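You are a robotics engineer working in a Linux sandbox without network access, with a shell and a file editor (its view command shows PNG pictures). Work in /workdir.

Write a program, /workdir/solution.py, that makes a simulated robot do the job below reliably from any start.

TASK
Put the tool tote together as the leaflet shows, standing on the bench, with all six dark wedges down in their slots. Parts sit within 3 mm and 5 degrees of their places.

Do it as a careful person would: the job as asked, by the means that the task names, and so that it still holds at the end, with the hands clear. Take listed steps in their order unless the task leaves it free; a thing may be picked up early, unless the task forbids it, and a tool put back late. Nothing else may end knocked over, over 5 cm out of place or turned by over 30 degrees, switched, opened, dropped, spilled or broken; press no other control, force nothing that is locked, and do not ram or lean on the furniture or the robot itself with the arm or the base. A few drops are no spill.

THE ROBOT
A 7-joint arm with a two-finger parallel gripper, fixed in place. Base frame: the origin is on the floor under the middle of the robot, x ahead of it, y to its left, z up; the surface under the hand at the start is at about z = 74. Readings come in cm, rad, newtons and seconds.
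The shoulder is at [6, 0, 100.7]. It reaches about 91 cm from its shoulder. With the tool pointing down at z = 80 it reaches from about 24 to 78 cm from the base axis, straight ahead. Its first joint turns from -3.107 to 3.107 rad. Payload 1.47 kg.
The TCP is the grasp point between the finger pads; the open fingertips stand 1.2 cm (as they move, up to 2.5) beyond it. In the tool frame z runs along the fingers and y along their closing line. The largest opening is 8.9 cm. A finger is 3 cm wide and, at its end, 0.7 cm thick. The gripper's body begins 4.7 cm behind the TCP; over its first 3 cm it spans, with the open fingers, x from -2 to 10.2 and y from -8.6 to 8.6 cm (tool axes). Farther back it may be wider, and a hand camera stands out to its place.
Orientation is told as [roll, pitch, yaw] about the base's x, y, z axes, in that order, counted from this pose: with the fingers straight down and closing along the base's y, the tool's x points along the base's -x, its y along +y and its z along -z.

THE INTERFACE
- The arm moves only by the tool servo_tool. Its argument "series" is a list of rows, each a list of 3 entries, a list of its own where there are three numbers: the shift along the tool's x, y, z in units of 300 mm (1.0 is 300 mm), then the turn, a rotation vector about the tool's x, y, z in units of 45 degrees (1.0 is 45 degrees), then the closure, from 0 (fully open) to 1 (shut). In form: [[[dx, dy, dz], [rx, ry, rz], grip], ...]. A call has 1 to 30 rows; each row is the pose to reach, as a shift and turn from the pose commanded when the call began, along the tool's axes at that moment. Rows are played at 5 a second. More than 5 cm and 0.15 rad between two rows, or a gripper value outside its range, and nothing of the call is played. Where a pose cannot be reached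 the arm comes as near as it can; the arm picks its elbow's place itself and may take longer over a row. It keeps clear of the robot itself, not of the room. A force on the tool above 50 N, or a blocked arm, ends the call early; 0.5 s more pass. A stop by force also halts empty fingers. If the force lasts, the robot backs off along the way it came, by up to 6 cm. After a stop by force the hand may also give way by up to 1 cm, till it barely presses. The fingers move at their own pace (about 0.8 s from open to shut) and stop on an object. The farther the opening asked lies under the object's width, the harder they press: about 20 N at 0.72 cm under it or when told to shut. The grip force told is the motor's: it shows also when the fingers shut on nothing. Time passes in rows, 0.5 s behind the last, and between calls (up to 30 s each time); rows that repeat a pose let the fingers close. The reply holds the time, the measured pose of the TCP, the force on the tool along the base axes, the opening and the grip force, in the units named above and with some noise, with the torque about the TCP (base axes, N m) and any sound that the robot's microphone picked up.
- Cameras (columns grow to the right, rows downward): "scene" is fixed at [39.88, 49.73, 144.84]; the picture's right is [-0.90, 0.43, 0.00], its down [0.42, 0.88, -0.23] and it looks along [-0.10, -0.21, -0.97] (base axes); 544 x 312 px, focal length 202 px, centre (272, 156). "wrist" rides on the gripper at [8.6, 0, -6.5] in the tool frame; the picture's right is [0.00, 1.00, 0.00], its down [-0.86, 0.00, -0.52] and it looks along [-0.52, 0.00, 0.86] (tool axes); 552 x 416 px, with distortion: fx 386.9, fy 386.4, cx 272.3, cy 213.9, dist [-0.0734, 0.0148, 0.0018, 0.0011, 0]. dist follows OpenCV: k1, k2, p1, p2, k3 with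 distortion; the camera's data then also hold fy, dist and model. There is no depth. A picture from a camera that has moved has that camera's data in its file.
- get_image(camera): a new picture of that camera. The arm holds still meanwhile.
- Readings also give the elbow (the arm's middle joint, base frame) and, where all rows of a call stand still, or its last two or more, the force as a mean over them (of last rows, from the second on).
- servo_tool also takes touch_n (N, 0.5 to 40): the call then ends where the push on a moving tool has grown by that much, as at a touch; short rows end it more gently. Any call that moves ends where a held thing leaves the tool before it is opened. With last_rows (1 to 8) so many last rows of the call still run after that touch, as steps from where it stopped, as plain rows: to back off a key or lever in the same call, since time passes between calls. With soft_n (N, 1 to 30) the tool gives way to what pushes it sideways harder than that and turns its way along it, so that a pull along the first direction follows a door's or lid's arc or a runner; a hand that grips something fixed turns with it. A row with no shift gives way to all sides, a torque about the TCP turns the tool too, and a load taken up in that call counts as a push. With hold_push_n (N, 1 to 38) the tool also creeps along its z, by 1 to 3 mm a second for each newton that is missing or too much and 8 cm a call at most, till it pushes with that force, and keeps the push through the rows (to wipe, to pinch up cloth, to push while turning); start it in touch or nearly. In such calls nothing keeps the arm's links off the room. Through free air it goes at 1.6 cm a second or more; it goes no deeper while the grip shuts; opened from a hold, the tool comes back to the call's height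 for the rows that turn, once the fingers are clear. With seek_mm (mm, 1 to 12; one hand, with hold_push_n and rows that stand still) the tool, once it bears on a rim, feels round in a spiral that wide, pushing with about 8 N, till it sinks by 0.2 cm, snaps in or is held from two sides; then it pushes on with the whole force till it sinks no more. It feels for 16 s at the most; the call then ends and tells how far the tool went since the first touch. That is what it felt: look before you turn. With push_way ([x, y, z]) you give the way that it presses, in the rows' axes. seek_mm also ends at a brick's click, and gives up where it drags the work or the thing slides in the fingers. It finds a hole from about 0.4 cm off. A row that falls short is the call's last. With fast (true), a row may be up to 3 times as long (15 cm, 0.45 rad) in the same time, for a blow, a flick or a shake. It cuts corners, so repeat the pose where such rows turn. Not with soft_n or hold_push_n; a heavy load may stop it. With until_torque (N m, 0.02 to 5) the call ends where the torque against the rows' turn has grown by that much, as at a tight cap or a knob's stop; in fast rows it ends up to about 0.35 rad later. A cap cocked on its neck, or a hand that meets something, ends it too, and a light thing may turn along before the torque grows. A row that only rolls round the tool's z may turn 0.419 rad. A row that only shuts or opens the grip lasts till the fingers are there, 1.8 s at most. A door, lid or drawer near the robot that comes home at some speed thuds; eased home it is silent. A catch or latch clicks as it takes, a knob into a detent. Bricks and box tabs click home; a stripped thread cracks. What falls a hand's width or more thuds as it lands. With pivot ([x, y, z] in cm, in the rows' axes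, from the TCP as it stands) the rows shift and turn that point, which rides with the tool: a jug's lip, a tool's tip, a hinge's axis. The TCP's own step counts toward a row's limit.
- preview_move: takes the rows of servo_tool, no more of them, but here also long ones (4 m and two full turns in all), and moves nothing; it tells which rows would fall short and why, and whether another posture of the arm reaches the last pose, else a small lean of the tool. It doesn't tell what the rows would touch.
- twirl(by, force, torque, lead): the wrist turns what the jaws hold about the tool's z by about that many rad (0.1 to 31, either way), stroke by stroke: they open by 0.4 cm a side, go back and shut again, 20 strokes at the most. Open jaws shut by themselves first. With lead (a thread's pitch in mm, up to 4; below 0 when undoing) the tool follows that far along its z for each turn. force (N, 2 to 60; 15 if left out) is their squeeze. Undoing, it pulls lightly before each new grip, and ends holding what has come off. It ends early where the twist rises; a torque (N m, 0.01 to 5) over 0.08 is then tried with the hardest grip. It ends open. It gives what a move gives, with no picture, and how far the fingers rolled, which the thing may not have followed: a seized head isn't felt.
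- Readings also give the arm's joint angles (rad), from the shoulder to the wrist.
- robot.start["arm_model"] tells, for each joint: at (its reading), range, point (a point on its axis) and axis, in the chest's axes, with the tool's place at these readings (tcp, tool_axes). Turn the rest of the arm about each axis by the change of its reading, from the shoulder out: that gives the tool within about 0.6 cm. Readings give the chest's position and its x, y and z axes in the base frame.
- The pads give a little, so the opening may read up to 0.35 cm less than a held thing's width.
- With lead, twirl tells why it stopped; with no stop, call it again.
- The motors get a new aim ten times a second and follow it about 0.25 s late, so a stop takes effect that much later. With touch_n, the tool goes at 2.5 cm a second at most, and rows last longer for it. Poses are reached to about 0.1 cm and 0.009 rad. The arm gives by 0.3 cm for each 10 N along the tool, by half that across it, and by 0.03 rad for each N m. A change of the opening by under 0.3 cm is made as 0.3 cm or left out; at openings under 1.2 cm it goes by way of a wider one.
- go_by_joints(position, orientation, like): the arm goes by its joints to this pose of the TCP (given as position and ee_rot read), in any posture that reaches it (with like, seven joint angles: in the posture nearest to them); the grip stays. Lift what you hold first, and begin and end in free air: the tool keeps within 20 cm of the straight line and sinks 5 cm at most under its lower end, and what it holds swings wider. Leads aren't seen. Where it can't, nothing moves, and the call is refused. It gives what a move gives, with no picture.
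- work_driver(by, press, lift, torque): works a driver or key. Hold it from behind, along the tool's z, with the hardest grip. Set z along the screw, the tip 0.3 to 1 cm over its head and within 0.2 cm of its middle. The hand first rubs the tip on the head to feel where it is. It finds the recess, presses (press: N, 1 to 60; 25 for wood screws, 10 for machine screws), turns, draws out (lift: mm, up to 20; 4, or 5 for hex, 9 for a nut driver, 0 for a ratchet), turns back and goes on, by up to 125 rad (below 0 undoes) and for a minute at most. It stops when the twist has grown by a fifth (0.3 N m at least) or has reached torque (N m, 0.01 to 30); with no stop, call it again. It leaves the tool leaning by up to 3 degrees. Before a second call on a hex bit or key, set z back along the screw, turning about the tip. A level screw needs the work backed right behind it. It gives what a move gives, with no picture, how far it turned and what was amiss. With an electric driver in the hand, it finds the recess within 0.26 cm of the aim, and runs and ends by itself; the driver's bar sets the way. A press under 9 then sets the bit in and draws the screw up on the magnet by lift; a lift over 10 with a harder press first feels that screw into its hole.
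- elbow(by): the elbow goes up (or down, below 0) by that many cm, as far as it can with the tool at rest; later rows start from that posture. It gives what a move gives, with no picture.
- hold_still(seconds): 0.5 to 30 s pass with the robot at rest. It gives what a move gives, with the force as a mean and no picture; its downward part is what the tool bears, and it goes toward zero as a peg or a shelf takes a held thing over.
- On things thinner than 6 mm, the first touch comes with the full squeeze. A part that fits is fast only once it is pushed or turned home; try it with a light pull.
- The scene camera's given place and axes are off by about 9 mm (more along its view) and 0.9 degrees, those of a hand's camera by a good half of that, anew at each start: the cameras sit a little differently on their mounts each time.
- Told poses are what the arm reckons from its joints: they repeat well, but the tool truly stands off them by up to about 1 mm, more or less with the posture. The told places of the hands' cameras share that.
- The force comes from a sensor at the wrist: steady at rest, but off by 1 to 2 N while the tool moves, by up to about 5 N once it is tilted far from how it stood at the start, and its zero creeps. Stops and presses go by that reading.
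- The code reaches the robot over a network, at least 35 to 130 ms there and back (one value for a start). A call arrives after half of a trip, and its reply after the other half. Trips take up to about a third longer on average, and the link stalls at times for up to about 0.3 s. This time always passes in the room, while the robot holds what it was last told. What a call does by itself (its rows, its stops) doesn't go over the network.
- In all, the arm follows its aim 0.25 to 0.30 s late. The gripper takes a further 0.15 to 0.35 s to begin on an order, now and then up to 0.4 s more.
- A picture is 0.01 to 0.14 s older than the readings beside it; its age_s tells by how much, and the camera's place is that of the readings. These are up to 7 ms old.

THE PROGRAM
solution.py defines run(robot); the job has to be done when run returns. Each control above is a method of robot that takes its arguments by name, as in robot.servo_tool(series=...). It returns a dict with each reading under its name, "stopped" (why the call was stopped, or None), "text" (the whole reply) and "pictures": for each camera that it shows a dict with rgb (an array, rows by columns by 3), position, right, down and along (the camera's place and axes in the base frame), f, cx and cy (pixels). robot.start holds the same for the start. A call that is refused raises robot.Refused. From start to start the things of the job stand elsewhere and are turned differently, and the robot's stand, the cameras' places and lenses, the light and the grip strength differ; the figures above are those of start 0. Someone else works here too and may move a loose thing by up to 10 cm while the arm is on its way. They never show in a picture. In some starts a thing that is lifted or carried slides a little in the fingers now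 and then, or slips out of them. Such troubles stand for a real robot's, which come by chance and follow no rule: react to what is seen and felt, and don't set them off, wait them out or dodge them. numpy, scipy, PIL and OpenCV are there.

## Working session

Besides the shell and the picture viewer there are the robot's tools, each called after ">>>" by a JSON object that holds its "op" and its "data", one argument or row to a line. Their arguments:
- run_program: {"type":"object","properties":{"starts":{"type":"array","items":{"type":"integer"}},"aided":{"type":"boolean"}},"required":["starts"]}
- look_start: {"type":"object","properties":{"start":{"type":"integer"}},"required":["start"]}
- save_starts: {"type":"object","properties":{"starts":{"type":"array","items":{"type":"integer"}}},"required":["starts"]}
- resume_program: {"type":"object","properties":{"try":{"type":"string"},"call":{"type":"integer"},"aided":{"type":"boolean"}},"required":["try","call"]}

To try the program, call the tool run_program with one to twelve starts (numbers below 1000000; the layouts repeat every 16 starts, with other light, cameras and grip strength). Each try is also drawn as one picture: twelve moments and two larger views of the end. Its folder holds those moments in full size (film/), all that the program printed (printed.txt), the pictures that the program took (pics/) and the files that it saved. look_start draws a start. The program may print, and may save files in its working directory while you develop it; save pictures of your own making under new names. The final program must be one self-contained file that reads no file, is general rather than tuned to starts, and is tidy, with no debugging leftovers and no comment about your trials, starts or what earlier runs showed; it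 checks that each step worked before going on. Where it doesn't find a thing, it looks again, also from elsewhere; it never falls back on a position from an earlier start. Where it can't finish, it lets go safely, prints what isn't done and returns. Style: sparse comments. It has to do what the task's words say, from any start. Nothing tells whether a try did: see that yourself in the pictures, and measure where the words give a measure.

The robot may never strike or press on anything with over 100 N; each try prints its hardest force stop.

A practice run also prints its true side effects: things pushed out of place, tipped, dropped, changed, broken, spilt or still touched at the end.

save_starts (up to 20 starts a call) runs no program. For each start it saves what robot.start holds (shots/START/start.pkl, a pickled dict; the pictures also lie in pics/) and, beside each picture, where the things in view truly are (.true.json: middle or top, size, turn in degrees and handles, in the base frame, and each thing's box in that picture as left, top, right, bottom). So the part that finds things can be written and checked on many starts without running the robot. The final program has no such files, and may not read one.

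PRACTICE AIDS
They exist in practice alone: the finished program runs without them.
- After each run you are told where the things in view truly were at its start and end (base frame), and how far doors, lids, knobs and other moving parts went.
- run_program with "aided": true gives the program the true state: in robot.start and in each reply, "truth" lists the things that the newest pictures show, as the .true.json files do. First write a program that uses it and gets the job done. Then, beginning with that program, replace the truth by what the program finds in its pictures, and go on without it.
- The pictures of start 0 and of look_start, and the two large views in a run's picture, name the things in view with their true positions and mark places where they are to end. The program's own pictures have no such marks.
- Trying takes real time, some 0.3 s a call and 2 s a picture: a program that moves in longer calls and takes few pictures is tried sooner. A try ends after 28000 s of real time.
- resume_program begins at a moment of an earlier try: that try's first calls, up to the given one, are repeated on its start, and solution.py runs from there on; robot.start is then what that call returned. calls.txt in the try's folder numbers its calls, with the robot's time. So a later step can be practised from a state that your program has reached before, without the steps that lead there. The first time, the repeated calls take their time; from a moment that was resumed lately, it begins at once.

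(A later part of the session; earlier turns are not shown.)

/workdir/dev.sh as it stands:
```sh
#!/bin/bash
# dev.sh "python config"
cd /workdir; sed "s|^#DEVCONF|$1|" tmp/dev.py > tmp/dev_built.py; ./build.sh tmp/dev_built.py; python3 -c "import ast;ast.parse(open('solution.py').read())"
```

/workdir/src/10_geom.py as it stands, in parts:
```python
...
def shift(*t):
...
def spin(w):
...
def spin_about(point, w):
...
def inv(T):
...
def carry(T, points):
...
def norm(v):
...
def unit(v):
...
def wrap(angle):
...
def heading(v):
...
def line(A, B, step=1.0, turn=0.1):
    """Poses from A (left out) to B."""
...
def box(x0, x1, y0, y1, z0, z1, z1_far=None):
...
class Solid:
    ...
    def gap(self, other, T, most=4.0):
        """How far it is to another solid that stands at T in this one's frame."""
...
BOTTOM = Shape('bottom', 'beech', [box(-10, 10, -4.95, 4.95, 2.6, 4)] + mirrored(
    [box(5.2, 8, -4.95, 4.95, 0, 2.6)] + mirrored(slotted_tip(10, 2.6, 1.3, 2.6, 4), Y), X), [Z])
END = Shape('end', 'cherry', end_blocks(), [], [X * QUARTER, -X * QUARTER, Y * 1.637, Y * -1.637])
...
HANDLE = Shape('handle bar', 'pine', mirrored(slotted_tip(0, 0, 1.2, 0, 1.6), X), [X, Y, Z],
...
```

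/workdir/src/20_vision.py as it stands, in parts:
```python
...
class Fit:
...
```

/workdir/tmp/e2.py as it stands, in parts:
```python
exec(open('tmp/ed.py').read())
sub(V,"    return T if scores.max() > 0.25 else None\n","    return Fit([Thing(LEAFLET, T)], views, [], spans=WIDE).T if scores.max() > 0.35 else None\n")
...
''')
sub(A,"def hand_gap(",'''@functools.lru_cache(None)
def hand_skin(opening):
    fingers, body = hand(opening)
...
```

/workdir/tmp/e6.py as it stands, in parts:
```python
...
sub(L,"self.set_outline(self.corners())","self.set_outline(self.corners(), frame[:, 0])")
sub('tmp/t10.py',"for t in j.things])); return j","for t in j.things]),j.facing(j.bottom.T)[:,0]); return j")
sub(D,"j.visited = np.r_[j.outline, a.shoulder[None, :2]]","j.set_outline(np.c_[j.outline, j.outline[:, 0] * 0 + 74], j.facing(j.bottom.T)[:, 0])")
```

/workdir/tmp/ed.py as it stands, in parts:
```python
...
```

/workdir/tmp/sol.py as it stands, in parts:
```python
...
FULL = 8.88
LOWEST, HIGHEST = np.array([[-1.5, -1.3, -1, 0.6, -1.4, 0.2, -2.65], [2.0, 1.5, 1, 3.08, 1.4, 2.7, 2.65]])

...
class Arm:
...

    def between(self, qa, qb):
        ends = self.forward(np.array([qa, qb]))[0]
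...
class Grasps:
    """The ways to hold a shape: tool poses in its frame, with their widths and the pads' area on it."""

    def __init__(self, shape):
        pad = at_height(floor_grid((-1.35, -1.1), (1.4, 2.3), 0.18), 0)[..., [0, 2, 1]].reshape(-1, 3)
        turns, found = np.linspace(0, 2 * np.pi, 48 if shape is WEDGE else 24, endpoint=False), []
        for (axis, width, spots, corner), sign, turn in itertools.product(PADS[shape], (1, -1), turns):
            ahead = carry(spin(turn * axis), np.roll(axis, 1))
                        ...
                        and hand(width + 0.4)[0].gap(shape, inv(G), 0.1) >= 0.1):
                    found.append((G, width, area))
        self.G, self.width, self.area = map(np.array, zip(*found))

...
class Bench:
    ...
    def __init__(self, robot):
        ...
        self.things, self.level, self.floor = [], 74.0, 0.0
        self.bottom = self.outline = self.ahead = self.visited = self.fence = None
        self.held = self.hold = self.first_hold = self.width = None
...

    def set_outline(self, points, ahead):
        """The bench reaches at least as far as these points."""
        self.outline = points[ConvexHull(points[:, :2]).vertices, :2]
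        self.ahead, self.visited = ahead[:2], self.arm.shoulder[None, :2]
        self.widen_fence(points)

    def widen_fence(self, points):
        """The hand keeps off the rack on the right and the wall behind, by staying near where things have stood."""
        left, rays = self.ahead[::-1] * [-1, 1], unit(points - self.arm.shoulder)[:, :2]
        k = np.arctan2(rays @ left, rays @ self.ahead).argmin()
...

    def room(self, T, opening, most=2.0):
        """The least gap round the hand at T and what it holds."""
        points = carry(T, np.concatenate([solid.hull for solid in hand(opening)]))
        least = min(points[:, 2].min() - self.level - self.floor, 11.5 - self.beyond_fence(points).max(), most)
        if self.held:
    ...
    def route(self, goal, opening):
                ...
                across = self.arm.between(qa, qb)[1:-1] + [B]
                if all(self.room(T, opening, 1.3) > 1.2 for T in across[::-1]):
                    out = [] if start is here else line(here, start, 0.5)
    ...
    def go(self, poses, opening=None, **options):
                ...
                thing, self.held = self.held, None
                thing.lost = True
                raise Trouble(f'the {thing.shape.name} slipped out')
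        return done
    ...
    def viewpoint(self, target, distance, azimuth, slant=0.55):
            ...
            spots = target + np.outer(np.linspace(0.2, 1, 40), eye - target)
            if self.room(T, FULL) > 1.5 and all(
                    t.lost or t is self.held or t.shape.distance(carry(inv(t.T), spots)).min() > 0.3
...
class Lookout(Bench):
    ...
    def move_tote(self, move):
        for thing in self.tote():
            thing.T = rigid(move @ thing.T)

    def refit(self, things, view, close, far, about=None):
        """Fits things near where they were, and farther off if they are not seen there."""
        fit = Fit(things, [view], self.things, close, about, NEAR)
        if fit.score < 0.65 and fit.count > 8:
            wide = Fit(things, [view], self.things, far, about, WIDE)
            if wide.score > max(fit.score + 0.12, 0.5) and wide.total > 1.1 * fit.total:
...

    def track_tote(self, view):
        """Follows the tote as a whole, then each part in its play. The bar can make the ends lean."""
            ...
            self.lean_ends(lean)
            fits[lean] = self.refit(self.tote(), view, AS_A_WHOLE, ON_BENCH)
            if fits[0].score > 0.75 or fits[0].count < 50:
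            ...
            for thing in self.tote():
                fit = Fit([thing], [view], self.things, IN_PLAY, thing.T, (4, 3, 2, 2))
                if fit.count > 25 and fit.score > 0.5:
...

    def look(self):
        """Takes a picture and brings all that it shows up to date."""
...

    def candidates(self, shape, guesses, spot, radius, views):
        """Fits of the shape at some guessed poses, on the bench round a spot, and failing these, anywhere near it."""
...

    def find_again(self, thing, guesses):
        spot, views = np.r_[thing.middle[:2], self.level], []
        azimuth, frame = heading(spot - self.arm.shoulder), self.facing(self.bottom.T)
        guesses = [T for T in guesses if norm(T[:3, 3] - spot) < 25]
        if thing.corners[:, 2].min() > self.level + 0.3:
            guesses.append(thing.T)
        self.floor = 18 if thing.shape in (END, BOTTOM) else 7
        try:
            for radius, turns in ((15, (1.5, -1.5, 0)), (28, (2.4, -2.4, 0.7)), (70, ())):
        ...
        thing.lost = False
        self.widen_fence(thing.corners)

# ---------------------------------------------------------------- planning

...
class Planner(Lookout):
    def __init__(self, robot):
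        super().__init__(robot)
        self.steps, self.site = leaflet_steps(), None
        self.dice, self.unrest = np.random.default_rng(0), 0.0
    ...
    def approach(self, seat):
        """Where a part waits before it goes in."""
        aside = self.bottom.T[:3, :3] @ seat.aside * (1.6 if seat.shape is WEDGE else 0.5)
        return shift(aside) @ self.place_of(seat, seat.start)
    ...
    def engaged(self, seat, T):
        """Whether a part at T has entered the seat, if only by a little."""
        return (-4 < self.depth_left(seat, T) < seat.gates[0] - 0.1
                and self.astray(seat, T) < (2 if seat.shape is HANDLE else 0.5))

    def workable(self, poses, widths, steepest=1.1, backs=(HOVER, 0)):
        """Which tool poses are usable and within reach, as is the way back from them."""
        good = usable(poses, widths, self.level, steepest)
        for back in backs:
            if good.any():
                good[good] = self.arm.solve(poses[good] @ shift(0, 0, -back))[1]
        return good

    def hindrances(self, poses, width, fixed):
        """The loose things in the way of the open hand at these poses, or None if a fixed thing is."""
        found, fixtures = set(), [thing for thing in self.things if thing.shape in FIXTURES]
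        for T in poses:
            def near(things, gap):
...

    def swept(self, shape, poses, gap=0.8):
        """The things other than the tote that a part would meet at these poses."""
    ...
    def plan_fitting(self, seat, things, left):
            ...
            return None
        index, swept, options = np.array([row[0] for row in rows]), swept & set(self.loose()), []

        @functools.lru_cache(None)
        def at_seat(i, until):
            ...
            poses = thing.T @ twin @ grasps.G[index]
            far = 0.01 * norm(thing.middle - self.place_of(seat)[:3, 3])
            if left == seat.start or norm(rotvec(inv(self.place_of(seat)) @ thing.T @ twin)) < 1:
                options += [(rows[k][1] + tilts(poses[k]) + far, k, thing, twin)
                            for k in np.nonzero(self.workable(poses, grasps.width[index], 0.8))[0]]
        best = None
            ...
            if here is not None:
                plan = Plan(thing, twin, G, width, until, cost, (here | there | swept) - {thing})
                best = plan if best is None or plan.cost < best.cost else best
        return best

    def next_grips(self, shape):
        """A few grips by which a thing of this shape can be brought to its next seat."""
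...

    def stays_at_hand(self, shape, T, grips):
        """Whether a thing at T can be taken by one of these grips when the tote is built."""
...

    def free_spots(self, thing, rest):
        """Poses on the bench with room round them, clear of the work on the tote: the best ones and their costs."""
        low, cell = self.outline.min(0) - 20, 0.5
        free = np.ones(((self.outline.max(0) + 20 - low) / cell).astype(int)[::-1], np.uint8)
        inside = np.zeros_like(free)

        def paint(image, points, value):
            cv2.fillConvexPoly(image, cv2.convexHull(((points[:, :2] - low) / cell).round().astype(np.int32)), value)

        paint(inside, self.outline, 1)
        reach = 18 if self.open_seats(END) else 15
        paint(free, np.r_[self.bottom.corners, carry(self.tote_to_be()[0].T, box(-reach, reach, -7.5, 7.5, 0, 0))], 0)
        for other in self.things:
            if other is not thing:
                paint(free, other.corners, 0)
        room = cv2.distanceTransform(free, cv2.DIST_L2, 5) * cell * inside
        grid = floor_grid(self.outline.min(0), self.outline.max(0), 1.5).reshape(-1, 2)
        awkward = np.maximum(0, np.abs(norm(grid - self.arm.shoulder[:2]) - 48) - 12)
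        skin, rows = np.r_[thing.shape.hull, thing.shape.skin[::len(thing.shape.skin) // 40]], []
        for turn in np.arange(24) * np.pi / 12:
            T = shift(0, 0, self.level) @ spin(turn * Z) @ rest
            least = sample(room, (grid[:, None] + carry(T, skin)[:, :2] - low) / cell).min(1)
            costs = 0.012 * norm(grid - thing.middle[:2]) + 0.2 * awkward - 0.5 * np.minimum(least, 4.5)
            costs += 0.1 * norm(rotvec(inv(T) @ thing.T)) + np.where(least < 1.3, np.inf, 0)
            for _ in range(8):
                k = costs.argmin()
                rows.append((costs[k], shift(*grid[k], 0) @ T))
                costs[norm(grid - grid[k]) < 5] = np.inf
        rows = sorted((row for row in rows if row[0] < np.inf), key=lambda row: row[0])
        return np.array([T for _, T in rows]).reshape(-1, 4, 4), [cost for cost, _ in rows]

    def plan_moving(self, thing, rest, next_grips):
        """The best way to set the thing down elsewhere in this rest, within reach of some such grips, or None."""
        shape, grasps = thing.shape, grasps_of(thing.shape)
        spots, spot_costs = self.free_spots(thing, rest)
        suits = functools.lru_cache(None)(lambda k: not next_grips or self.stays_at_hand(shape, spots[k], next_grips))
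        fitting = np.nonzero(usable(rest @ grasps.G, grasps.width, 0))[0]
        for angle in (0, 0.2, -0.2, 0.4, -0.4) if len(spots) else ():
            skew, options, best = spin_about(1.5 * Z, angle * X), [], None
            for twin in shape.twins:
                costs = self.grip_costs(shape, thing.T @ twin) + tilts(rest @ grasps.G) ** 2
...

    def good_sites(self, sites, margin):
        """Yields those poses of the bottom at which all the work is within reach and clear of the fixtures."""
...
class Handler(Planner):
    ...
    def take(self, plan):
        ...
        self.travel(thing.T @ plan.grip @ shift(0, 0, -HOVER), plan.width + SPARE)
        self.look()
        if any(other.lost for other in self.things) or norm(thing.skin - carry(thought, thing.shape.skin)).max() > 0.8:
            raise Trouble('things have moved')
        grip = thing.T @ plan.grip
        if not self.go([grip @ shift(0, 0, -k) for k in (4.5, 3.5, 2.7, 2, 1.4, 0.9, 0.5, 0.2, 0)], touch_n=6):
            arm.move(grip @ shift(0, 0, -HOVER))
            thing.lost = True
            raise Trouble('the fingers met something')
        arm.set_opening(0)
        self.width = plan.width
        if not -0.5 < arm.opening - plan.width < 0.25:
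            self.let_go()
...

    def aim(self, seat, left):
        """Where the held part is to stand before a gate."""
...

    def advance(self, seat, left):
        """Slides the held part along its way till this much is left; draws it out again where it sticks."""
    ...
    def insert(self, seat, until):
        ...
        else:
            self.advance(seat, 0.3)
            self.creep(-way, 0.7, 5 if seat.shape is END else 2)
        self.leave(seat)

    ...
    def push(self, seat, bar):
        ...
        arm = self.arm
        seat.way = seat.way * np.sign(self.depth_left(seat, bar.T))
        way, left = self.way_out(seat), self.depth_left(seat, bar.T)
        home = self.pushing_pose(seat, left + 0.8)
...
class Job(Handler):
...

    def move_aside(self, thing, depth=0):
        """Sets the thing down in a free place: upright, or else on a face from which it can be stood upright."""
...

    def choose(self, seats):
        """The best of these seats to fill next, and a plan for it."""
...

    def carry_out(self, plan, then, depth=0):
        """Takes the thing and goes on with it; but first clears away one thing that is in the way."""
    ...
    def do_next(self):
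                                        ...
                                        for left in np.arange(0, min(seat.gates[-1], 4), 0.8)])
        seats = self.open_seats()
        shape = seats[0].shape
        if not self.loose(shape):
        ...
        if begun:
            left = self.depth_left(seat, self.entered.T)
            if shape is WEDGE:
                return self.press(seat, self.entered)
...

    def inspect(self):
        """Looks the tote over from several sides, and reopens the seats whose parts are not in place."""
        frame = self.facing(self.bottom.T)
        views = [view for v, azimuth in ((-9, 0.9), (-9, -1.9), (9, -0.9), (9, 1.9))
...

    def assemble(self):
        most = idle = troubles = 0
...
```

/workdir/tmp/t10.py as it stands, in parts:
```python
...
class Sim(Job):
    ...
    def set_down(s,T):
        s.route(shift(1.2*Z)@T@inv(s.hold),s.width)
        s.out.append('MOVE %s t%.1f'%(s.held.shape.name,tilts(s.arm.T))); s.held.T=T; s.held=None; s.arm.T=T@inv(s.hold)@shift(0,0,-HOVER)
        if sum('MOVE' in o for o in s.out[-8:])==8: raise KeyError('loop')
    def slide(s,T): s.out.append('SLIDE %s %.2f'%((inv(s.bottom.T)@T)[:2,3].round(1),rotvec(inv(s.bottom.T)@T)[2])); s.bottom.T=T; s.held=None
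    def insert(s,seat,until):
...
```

```bash
cd /workdir; cat > tmp/e3.py <<'E'
exec(open('tmp/ed.py').read())
# ---- arm
sub(A,"[[-1.5, -1.3, -1, 0.6, -1.4, 0.2, -2.65], [2.0, 1.5, 1, 3.08, 1.4, 2.7, 2.65]]","[[-1.5, -1.3, -1, 0.5, -1.7, 0.2, -2.65], [2.0, 1.5, 1, 3.08, 1.7, 2.7, 2.65]]")
sub(A,"    def between(self, qa, qb):",'''    def links(self, q):
        """Points in the forearm and the wrist for rows of joint angles."""
        pivots = self.forward(q)[1]
        return np.stack([pivots[:, 3], (pivots[:, 3] + pivots[:, 5]) / 2, pivots[:, 5], pivots[:, 6]], 1)

    def swing(self, A, B):
        """How far the hand has to turn between two poses, as its camera cannot pass on the robot's side."""
        bearings = heading((np.array([A, B])[:, :3, 3] - self.shoulder).T)
        return abs(np.subtract(*(bearings - wrap(bearings - heading(np.c_[A[:, 0], B[:, 0]] * -1) - np.pi))))

    def between(self, qa, qb):''')
sub(A,"wrap(bearings - heading(np.c_[A[:, 0], B[:, 0]] * -1) - np.pi)","wrap(bearings - heading(np.c_[A[:, 0], B[:, 0]]))")
sub(A,'''    """The ways to hold a shape: tool poses in its frame, with their widths and the pads' area on it."""''',
'''    """The ways to hold a shape: tool poses in its frame, with their widths and the pads' area on it.

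    Those of a family differ only in how much of the pads they use.
    """''')
sub(A,"        turns, found = np.linspace(0, 2 * np.pi, 48 if shape is WEDGE else 24, endpoint=False), []\n","        turns, found, families = np.linspace(0, 2 * np.pi, 48 if shape is WEDGE else 24, endpoint=False), [], {}\n")
sub(A,"                    found.append((G, width, area))\n        self.G, self.width, self.area = map","                    found.append((G, width, area, families.setdefault((width, sign, turn, spot), len(families))))\n        self.G, self.width, self.area, self.family = map")
# ---- bench
between(B,"    def set_outline(","    def widen_fence(",'''    def set_outline(self, points, ahead):
        """The bench reaches at least as far as these points; the key stand lies along its edge."""
        self.square = spin(heading(self.of(STAND)[0].T[:, 0]) * Z) if self.of(STAND) else np.eye(4)
        local = carry(inv(self.square), points)
        rectangle = carry(self.square, box(*np.c_[local.min(0), local.max(0)].ravel()))
        self.outline, self.ahead, self.visited = rectangle if self.of(STAND) else points, ahead[:2], self.arm.shoulder[None, :2]
        self.widen_fence(points)

''')
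sub(B,"self.bottom = self.outline = self.ahead","self.bottom = self.outline = self.square = self.ahead")
sub(B,"def room(self, T, opening, most=2.0):","def room(self, T, opening, most=2.0, floor=0.0):")
sub(B,"points[:, 2].min() - self.level - self.floor,","points[:, 2].min() - self.level - floor,")
sub(B,"self.room(T, opening, 1.3) > 1.2 for T","self.room(T, opening, 1.3, self.floor) > 1.2 for T")
sub(B,"if self.room(T, FULL) > 1.5 and all(","if self.room(T, FULL, 2, self.floor) > 1.5 and all(")
sub(B,"""                thing.lost = True
                raise Trouble(f'the {thing.shape.name} slipped out')""","""                thing.T = self.arm.measured @ self.hold
                thing.T, thing.lost = shift((self.level - thing.corners[:, 2].min()) * Z) @ thing.T, True
                self.arm.move(shift(3 * Z) @ self.arm.T, touch_n=8)
                raise Trouble(f'the {thing.shape.name} slipped out')""")
# ---- lookout
sub(L,"def refit(self, things, view, close, far, about=None):","def refit(self, things, views, close, far):")
sub(L,"fit = Fit(things, [view], self.things, close, about, NEAR)","fit = Fit(things, views, self.things, close, spans=NEAR)")
sub(L,"wide = Fit(things, [view], self.things, far, about, WIDE)","wide = Fit(things, views, self.things, far, spans=WIDE)")
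sub(L,"def track_tote(self, view):","def track_tote(self, views):")
sub(L,"self.refit(self.tote(), view, AS","self.refit(self.tote(), views, AS")
sub(L,"fit = Fit([thing], [view], self.things, IN_PLAY","fit = Fit([thing], views, self.things, IN_PLAY")
between(L,"    def look(self):","    def candidates(",'''    def review(self, views):
        """Brings all that the pictures show up to date."""
        self.track_tote(views)
        for thing in self.things:
            if thing not in [self.held, *self.tote()] and thing.shape is not LEAFLET and not thing.lost:
                at_rest = abs(thing.corners[:, 2].min() - self.level) < 0.5 and any(
                    np.abs((rest @ twin)[2, :3] - thing.T[2, :3]).max() < 0.02
                    for rest in thing.shape.rests for twin in thing.shape.twins)
                fit = self.refit([thing], views, *((AT_REST, ON_BENCH) if at_rest else (ANYHOW / 5, ANYHOW)))
                if fit.count > 15 and fit.score > 0.6:
                    thing.T = fit.T
                elif fit.count > 25 + 3 * thing.shape.radius and fit.score < 0.3:
                    thing.lost = True

    def look(self):
        view = self.arm.picture()
        if self.held:
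            self.track_held(view)
        self.review([view])
        return view

''')
sub(L,"    def find_again(self, thing, guesses):\n",'''    def find_again(self, thing, guesses):
        """Looks for a lost thing in ever wider circles. Returns the pictures."""
''')
sub(L,"""        guesses = [T for T in guesses if norm(T[:3, 3] - spot) < 25]
        if thing.corners[:, 2].min() > self.level + 0.3:
            guesses.append(thing.T)
        self.floor = 18 if thing.shape in (END, BOTTOM) else 7
""","""        guesses, self.floor = [T for T in [thing.T, *guesses] if norm(T[:3, 3] - spot) < 30], 18
""")
sub(L,"""        self.widen_fence(thing.corners)
""","""        self.widen_fence(thing.corners)
        return views
""")
# ---- planner
between(P,"@functools.lru_cache(None)\ndef ways_up","@functools.lru_cache(None)\ndef clear_grips","")
sub(P,'''        """Whether a part at T has entered the seat, if only by a little."""
        return (-4 < self.depth_left(seat, T) < seat.gates[0] - 0.1
                and self.astray(seat, T) < (2 if seat.shape is HANDLE else 0.5))
''','''        """Whether a part at T has entered the seat, if only by a little."""
        if seat.shape is HANDLE:
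            holes = carry(inv(T) @ self.place_of(seat), seat.leads) - HANDLE.middle
            return (np.abs(holes) < (14.6, 1, 1)).all(1).any()
        return -4 < self.depth_left(seat, T) < seat.gates[0] - 0.1 and self.astray(seat, T) < 0.5
''')
between(P,"        good = usable(poses, widths, self.level, steepest)\n","    def hindrances(",'''        good = usable(poses, widths, self.level, steepest)
        for back in backs:
            if good.any():
                q, reached = self.arm.solve(poses[good] @ shift(0, 0, -back))
                links = self.arm.links(q)
                clear = (links[..., 2] > np.maximum(self.skyline(links), self.level + 9)).all(1)
                good[good] = reached & (clear | (tilts(poses[good]) < 0.35))
        return good

''')
sub(P,"self.steps, self.site = leaflet_steps(), None","self.steps, self.site, self.skyline = leaflet_steps(), None, None")
sub(P,"    def swept(self",'''    def burden(self, thing):
        """The loose things that lie or lean on this one."""
        return {other for other in self.loose() if other.middle[2] > thing.middle[2] + 0.2
                and abs(other.T[2, 2]) < 0.999 and thing.shape.gap(other.shape, inv(thing.T) @ other.T, 0.3) < 0.2}

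    def swept(self''')
sub(P,'''                options += [(rows[k][1] + tilts(poses[k]) + far, k, thing, twin)
''','''                options += [(rows[k][1] + tilts(poses[k]) + far + 0.15 * self.arm.swing(poses[k], homes[k]), k, thing, twin)
''')
sub(P,'''swept & set(self.loose()), []
''','''swept & set(self.loose()), []
        homes = self.place_of(seat) @ grasps.G[index]
''')
sub(P,"far = 0.01 * norm(thing.middle","far = 0.015 * norm(thing.middle")
sub(P,"(here | there | swept) - {thing})\n                best = plan if best is None or plan.cost < best.cost else best\n        return best\n\n    def next_grips","(here | there | swept | self.burden(thing)) - {thing})\n                best = plan if best is None or plan.cost < best.cost else best\n        return best\n\n    def next_grips")
between(P,"    def next_grips(","    def stays_at_hand(","")
between(P,"    def free_spots(","    def good_sites(",'''    def free_spots(self, thing, rest):
        """Poses on the bench with room round them, clear of the work on the tote, and their costs."""
        reach, shape = 18 if self.open_seats(END) else 15, thing.shape
        taken = [other.corners for other in self.things if other is not thing]
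        taken.append(carry(self.tote_to_be()[0].T, box(-reach, reach, -7.5, 7.5, 0, 0)))
        bench = Chart.covered([self.outline])
        room = Chart(np.minimum(Chart.distances(Chart.covered(taken)).values, 3 * Chart.distances(1 - bench).values))
        grid = Chart.SPOTS[::3, ::3][bench[::3, ::3] > 0]
        awkward = np.maximum(0, np.abs(norm(grid - self.arm.shoulder[:2]) - 48) - 12)
        far = 0.02 * norm(grid - thing.middle[:2]) + 0.01 * norm(grid - self.bottom.middle[:2])
        skin, rows = np.r_[shape.hull, shape.skin[::len(shape.skin) // 40]], []
        for turn in np.linspace(0, 2 * np.pi, 24 if shape.radius > 8 else 12, endpoint=False):
            T = shift(0, 0, self.level) @ spin(turn * Z) @ self.square @ rest
            least = room(grid[:, None] + carry(T, skin)[:, :2]).min(1)
            costs = far + 0.1 * awkward + 0.5 * np.maximum(0, 5 - least) + self.unrest * self.dice.random(len(grid))
            costs[least < 1.5] = np.inf
            for _ in range(12):
                k = costs.argmin()
                rows += [(shift(*grid[k], 0) @ T, costs[k])] if costs[k] < np.inf else []
                costs[norm(grid - grid[k]) < 7] = np.inf
        return np.array([T for T, _ in rows]).reshape(-1, 4, 4), np.array([cost for _, cost in rows])

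    def resting_places(self, thing, rests, steepest, margin):
        """The free places for a thing: their poses, the cost of going on from each, and of each grip there.

        A thing that has fallen over may need several moves, with a new grip for each, to reach its seat.
        """
        shape, grasps, tables = thing.shape, grasps_of(thing.shape), []
        relief = self.relief([other for other in self.things if other is not thing] + self.tote_to_be(), margin)
        for rest in rests:
            spots, costs = self.free_spots(thing, rest)
            for twin in shape.twins if len(spots) else ():
                grips = np.nonzero(usable(rest @ twin @ grasps.G, grasps.width, -0.02, steepest))[0]
                _, samples, family = np.unique(grasps.family[grips], return_index=True, return_inverse=True)
                good = np.zeros((len(spots), len(samples)), bool)
                for k, i in enumerate(grips[samples]):
                    skin = hand_skin(grasps.width[i] + SPARE)
                    skin = underside(carry(rest @ twin @ grasps.G[i], np.r_[skin, skin - HOVER * Z]), 1.3)
                    skin = carry(inv(rest), skin) @ spots[:, :3, :3].transpose(0, 2, 1) + spots[:, None, :3, 3]
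                    good[:, k] = (skin[..., 2] > relief(skin)).all(1)
                at, by = np.nonzero(good)
                good[at, by] = self.workable(spots[at] @ twin @ grasps.G[grips[samples[by]]], 0)
                table = np.where(good[:, family], self.grip_costs(shape, rest @ twin)[grips] + 2, np.inf)
                tables.append((rest, spots @ twin, costs, grips, table.astype(np.float32)))
        to_seat = np.full(len(grasps.G), 30.0)
        for i, cost, _ in (row for seat in self.open_seats(shape) for row in self.seat_grips(seat, seat.start)):
            to_seat[i] = min(to_seat[i], cost + 2)
        to_seat[tilts(grasps.G) > 0.75] = np.inf
        for _ in range(4):
            onward = [np.min([(table + to_seat[grips]).min(1, initial=99) for other, _, _, grips, table in tables
                              if other is rest], 0) + costs for rest, _, costs, _, _ in tables]
            for (_, _, _, grips, table), ahead in zip(tables, onward):
                to_seat[grips] = np.minimum(to_seat[grips], (table + ahead[:, None]).min(0))
        return [(spots, ahead, grips, table) for (_, spots, _, grips, table), ahead in zip(tables, onward)]

    def best_spot(self, thing, G, width, spots, costs):
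        """The cheapest of these spots at which the thing can be set down by this grip, and its cost; or None."""
        order = np.argsort(costs)[:min(30, (costs < 99).sum())]
        for k in order[self.workable(spots[order] @ G, width)]:
            if self.in_the_way_of(spots[k] @ G, width, self.tote()) in (set(), {thing}):
                return spots[k], costs[k]

    def plan_moving(self, thing):
        """The best way to set a thing down elsewhere, on its way to a seat; or None."""
        shape, grasps, best = thing.shape, grasps_of(thing.shape), None
        for rests, steepest, margin in (shape.rests[:1], 0.3, 1.5), (shape.rests, 1.1, 1.0), (shape.rests, 1.1, 0.5):
            if steepest < 1 and abs(thing.T[2, 2]) < 0.97:
                continue
            places, ahead = self.resting_places(thing, rests, steepest, margin), np.full(len(grasps.G), np.inf)
            for _, onward, grips, table in places:
                ahead[grips] = np.minimum(ahead[grips], (table + onward[:, None]).min(0))
            costs, tried = ahead + self.grip_costs(shape, thing.T), collections.Counter()
            for angle in 0, 0.2, -0.2, 0.4, -0.4:
                skew, index = spin_about(1.5 * Z, angle * X), np.argsort(costs)[:(costs < 99).sum()]
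                for i in index[self.workable(thing.T @ grasps.G[index] @ skew, grasps.width[index])]:
                    G, width, penalty = grasps.G[i], grasps.width[i], 8 * abs(angle)
                    tried[angle, grasps.family[i]] += 1
                    if (best and costs[i] + penalty > best.cost - 0.3) or tried[angle, grasps.family[i]] > 8:
                        continue
                    here = self.in_the_way_of(thing.T @ G @ skew, width, [thing, *self.tote()])
                    there = here is not None and self.best_spot(thing, G, width, *map(np.concatenate, zip(*(
                        (spots, onward + table[:, grips == i].min(1, initial=99)) for spots, onward, grips, table in places))))
                    if there:
                        plan = Plan(thing, np.eye(4), G, width, there[0], costs[i] - ahead[i] + there[1] + penalty,
                                    here | self.burden(thing), skew)
                        best = plan if best is None or plan.cost < best.cost else best
            if best and best.cost < 34:
                break
        return best

    def spot_for_held(self):
        """A free pose on the bench for what is held, with the grip as it is, or None."""
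        thing, G = self.held, inv(self.hold)
        for rest, twin in itertools.product(thing.shape.rests, thing.shape.twins):
            if tilts(rest @ twin @ G) < 1.1:
                spots, costs = self.free_spots(thing, rest @ twin)
                found = self.best_spot(thing, G, self.width, spots,
                                       costs + [0.2 * self.arm.swing(self.arm.T, T @ G) for T in spots])
                if found:
                    return found[0]

    def plan_dragging(self, thing):
        """Two tool poses between which the shut fingertips can drag a thing out by its top, or None."""
        shape, others = thing.shape, [other for other in self.things if other is not thing]
        top, tips = thing.middle + np.outer(np.arange(10, 0, -0.05), Z), hand(0)[0].hull
        top = top[shape.inside(carry(inv(thing.T), top)).argmax()]

        def gaps(step):
            return [min(shape.gap(other.shape, inv(shift(k * step) @ thing.T) @ other.T, 5) for other in others)
                    for k in (0, 0.2, 0.4, 0.7, 1)]

        inside = Chart.distances(1 - Chart.covered([self.outline]))
        steps = [5 * carry(spin(turn * Z), X) for turn in np.linspace(0, 2 * np.pi, 16, endpoint=False)]
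        steps = sorted(steps, key=lambda step: -sum(gaps(step)) - min(5, inside(top + step)) - 3 * self.unrest * self.dice.random())
        for step in (step for step in steps if min(gaps(step)) > gaps(step)[0] - 0.3 and inside(top + step) > 0):
            for lean, side, turn in itertools.product((0, 0.3, 0.6), (0, 0.8, -0.8), np.arange(12) * np.pi / 6):
                T = spin(lean * np.cross(Z, carry(spin(side * Z), unit(step)))) @ spin(turn * Z) @ DOWN
                T = shift(top - carry(T, 2.4 * Z) * [1, 1, 0] - carry(T, tips)[:, 2].min() * Z) @ T
                poses = np.array([T @ shift(0, 0, -4), T, shift(step / 2) @ T, shift(step) @ T])
                if self.workable(poses, 0, backs=(0,)).all() and all(
                        hand_gap(other.shape, inv(P) @ other.T, 0, 0.5) > 0.3 for P in poses for other in others):
                    return poses[[1, 3]]

''')
# ---- job
sub(J,"""        if not self.go([grip @ shift(0, 0, -k) for k in (4.5, 3.5, 2.7, 2, 1.4, 0.9, 0.5, 0.2, 0)], touch_n=6):
            arm.move(grip @ shift(0, 0, -HOVER))
            thing.lost = True
            raise Trouble('the fingers met something')
""","""        if not self.go([grip @ shift(0, 0, -k) for k in (4.5, 3.5, 2.7, 2, 1.4, 0.9, 0.5, 0.2, 0)], touch_n=6):
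            if norm(arm.T[:3, 3] - grip[:3, 3]) > 0.3:
                arm.move(grip @ shift(0, 0, -HOVER))
                thing.lost = True
                raise Trouble('the fingers met something')
            arm.move(shift(0.1 * Z) @ arm.T)
""")
sub(J,"    def aim(self, seat, left):",'''    def drag(self, thing):
        """Draws a thing that cannot be gripped into the open with the shut fingertips."""
        arm, poses = self.arm, self.plan_dragging(thing)
        if poses is None:
            raise Trouble(f'the {thing.shape.name} cannot be moved')
        self.travel(poses[0] @ shift(0, 0, -4), 0)
        self.go(line(arm.T, shift(0.4 * Z) @ poses[0], 0.4), touch_n=4)
        self.creep(-Z, 1.0, 3)
        step = shift(poses[1][:3, 3] - poses[0][:3, 3])
        self.go(line(arm.T, step @ arm.T, 0.3), touch_n=8)
        self.go(line(arm.T, arm.T @ shift(0, 0, -4)))
        thing.T, thing.lost = step @ thing.T, True

    def aim(self, seat, left):''')
sub(J,"    def advance(self, seat, left):",'''    def pass_ledge(self, seat):
        """Brings a side past the tops of its grooves' outer walls, which begin lower than the inner ones."""
        arm, thing = self.arm, self.held
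        for nudge in 0.03, 0.08, 0.05, 0.13:
            start = shift(-nudge * self.bottom.T[:3, :3] @ seat.aside) @ self.place_of(seat, 8.2) @ inv(thing.T) @ arm.T
            self.go(line(arm.T, start, 0.25, 0.02) + [start] + line(start, shift(-1.2 * Z) @ start, 0.2), touch_n=5)
            self.look()
            if self.astray(seat, thing.T) < 0.25 and self.depth_left(seat, thing.T) < 7.3:
                return
            self.withdraw(seat, 8.2)

    def advance(self, seat, left):''')
sub(J,"""        else:
            self.advance(seat, 0.3)
""","""        else:
            if seat.shape is SIDE and self.depth_left(seat, thing.T) > 7.3:
                self.pass_ledge(seat)
            self.advance(seat, 0.3)
""")
sub(J,"""            self.look()
            self.enter(seat, seat.gates[0])
""","""            self.look()
            home = self.place_of(seat, until) @ inv(self.hold)
            if not self.arm.solve(home)[1][0] or any(
                    hand_gap(part.shape, inv(home) @ part.T, self.width + 1, 0.2) < -0.05 for part in self.tote()):
                raise Trouble(f'the {seat.shape.name} has slid in the fingers')
            self.enter(seat, seat.gates[0])
""")
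sub(P,"seat.aside * (1.6 if seat.shape is WEDGE else 0.5)","seat.aside * {WEDGE: 1.6, END: 2.2}.get(seat.shape, 0.5)")
sub(J,"        seat.way = seat.way * np.sign(self.depth_left(seat, bar.T))\n","")
sub(J,"""            left = self.depth_left(seat, self.entered.T)
""","""            if shape is HANDLE and self.depth_left(seat, self.entered.T) < 0:
                seat.way = -seat.way
            left = self.depth_left(seat, self.entered.T)
""")
between(J,"    def move_aside(","    def choose(",'''    def move_aside(self, thing, waiting=()):
        """Sets the thing down in a free place: upright, or else on a face from which it can be stood upright."""
        plan = self.plan_moving(thing)
        if not plan or plan.blockers & set(waiting):
            return self.drag(thing)
        self.carry_out(plan, self.set_down, waiting)

''')
between(J,"    def carry_out(","        seats = self.open_seats()\n        shape",'''    def carry_out(self, plan, then, waiting=()):
        """Takes the thing and goes on with it; but first clears away one thing that is in the way."""
        if plan.blockers:
            return self.move_aside(min(plan.blockers, key=lambda other: other.shape.radius), [plan.thing, *waiting])
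        self.take(plan)
        then(plan.goal)

    def find_lost(self):
        """Finds a lost thing, and sees what else has been disturbed there. Tells whether any was lost."""
        thing = next((thing for thing in self.things if thing.lost), None)
        if thing:
            views = self.find_again(thing, [self.place_of(seat, left) for seat in self.open_seats(thing.shape)
                                            for left in np.arange(0, min(seat.gates[-1], 4), 0.8)])
            self.review(views)
            self.check_seats(views)
        return thing is not None

    def do_next(self):
        for _ in range(5):
            if not self.find_lost():
                break
        self.skyline = self.relief(self.things, 7)
''')
sub(J,'''    def inspect(self):
        """Looks the tote over from several sides, and reopens the seats whose parts are not in place."""
''','''    def check_seats(self, views):
        """Reopens the seats whose parts are seen not to be in place."""
        for thing in self.tote():
            if thing.seat and Fit([thing], views, self.things, IN_PLAY, spans=(2, 2)).count > 25:
                self.check(thing.seat, thing, views)

    def inspect(self):
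''')
between(J,"        for thing in self.tote():\n            if thing.seat and Fit([thing], views, self.things, IN_PLAY, spans=(2, 2)).count > 25:\n                self.check(thing.seat, thing, views)\n\n    def assemble","    def assemble","        self.check_seats(views)\n\n")
sub('tmp/t10.py',"    def slide(s,T)","""    def drag(s,t):
        p=s.plan_dragging(t)
        if p is None: raise Trouble('no drag')
        s.route(p[0]@shift(0,0,-4),0); t.T=shift(p[1][:3,3]-p[0][:3,3])@t.T; s.arm.T=p[1]@shift(0,0,-4); s.out.append('MDRAG '+t.shape.name)
        if sum('MDRAG' in o for o in s.out)>6: raise KeyError('drag loop')
    def slide(s,T)""")
sub('tmp/t10.py',"'MOVE %s t%.1f'%(s.held.shape.name,tilts(s.arm.T))","'MOVE %s t%.1f>%.1f%s'%(s.held.shape.name[:3],tilts(s.arm.T),tilts(T@inv(s.hold)),'' if abs(T[2,2])>.99 else ' '+'xyz'[np.abs(T[2,:3]).argmax()])")
E
python3 tmp/e3.py; ./dev.sh ""; export OMP_NUM_THREADS=1; (timeout 560 python3 tmp/t10.py 0 1 2 3 4 5 6 7 > tmp/o1.txt 2>&1 & timeout 560 python3 tmp/t10.py 8 9 10 11 12 13 14 15 > tmp/o2.txt 2>&1; wait); cat tmp/o1.txt tmp/o2.txt | sed 's/wed; wed; wed; wed/W4/; s/han 20.8; han 4.6; han 3.0; push t0.0; wed; wed/HAN+W2/' | cut -c1-260
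```

```text
0 155 MOVE div t0.0>0.0; MOVE han t0.8>0.8 x; end; end t0.3; W4; sid; sid; div; div; MOVE han t0.0>0.0 x; MOVE han t0.0>0.0 x; MOVE han t0.0>0.0 x; MOVE han t0.0>0.0 x; MOVE han t0.0>0.0 x; MOVE han t0.0>0.0 x; MOVE han t0.0>0.0 x; MOVE han t0.0>0.0 x; FAIL 'l
1 63 MOVE end t0.3>0.3; MOVE wed t0.1>0.1; MOVE wed t0.0>0.0; MOVE wed t0.1>0.1; end; MOVE han t0.3>0.3; end; W4; sid; sid; div; MOVE div t0.3>0.3; div; HAN+W2
2 9 SLIDE [0. 0.] 0.20; !no clear way.; !no clear way.; !no clear way.; !no clear way.; FAIL 'troubles'
3 49 MOVE div t0.0>0.0; MOVE han t0.3>0.3; end; MOVE wed t0.0>0.0; MOVE wed t0.0>0.0; end; W4; sid; sid; div; div; HAN+W2
4 51 SLIDE [ 1.5 -1.5] 0.00; MOVE han t0.3>0.3; MOVE wed t0.0>0.0; MOVE wed t0.0>0.0; MOVE wed t0.0>0.0; end; end; W4; sid; sid; div; div; HAN+W2
5 41 MOVE han t0.3>0.3; MOVE wed t0.0>0.0; MOVE wed t0.0>0.0; MOVE wed t0.0>0.0; end; MOVE wed t0.3>0.3; end; W4; sid; sid; div; div; HAN+W2
6 44 MOVE div t0.0>0.0; MOVE han t0.3>0.3; MOVE wed t0.3>0.3; MOVE wed t0.0>0.0; end; MOVE wed t0.0>0.0; end; W4; sid; sid; div; MOVE div t0.3>0.3; div; HAN+W2
7 21 MOVE sid t0.0>0.0; MOVE div t0.0>0.0; MOVE wed t0.0>0.0; MOVE wed t0.0>0.0; end; end t0.3; W4; sid; MOVE sid t0.3>0.3; sid; div; div; HAN+W2
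8 66 MOVE end t0.0>0.0; SLIDE [0. 0.] 0.30; !no clear way.; end; end t0.3; W4; sid; sid; div; div; HAN+W2
9 41 SLIDE [0. 0.] -0.20; MOVE han t0.3>0.3; end; MDRAG divider; MOVE div t0.0>0.0; end; W4; sid; sid; div; div; HAN+W2
10 36 MOVE han t0.3>0.3; MOVE wed t0.0>0.0; end; end; W4; sid; MOVE sid t0.3>0.3; sid; div; MOVE div t0.5>0.3; div; HAN+W2
11 41 MOVE han t0.3>0.3; MOVE wed t0.0>0.0; end; end; W4; sid; sid; div; MOVE div t0.3>0.3; div; HAN+W2
12 11 MOVE han t0.3>0.3; end; end; W4; sid; sid; div; div; HAN+W2
13 21 MOVE han t0.3>0.3; MOVE wed t0.0>0.0; MOVE wed t0.0>0.0; MOVE wed t0.1>0.1; end; end; W4; sid; sid; div; MOVE div t0.3>0.3; div; HAN+W2
14 44 MOVE han t0.3>0.3; MOVE wed t0.5>0.3; MOVE wed t0.0>0.0; MOVE wed t0.0>0.0; end; end; W4; sid; sid; div; div; HAN+W2
15 28 MOVE han t0.3>0.3; MOVE wed t0.0>0.0; end; end; W4; sid; sid; MOVE div t0.5>0.3; div; MOVE div t0.3>0.3; div; HAN+W2
```

```bash
cd /workdir && ls && wc -l src/*.py
```

```text
build.sh
dev.sh
pics
runs
shots
solution.py
src
start0
tmp
   261 src/10_geom.py
   394 src/20_vision.py
   183 src/30_arm.py
   247 src/40_bench.py
   258 src/45_lookout.py
   418 src/50_plan.py
   485 src/60_job.py
    74 src/x_base.py
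  2320 total
```

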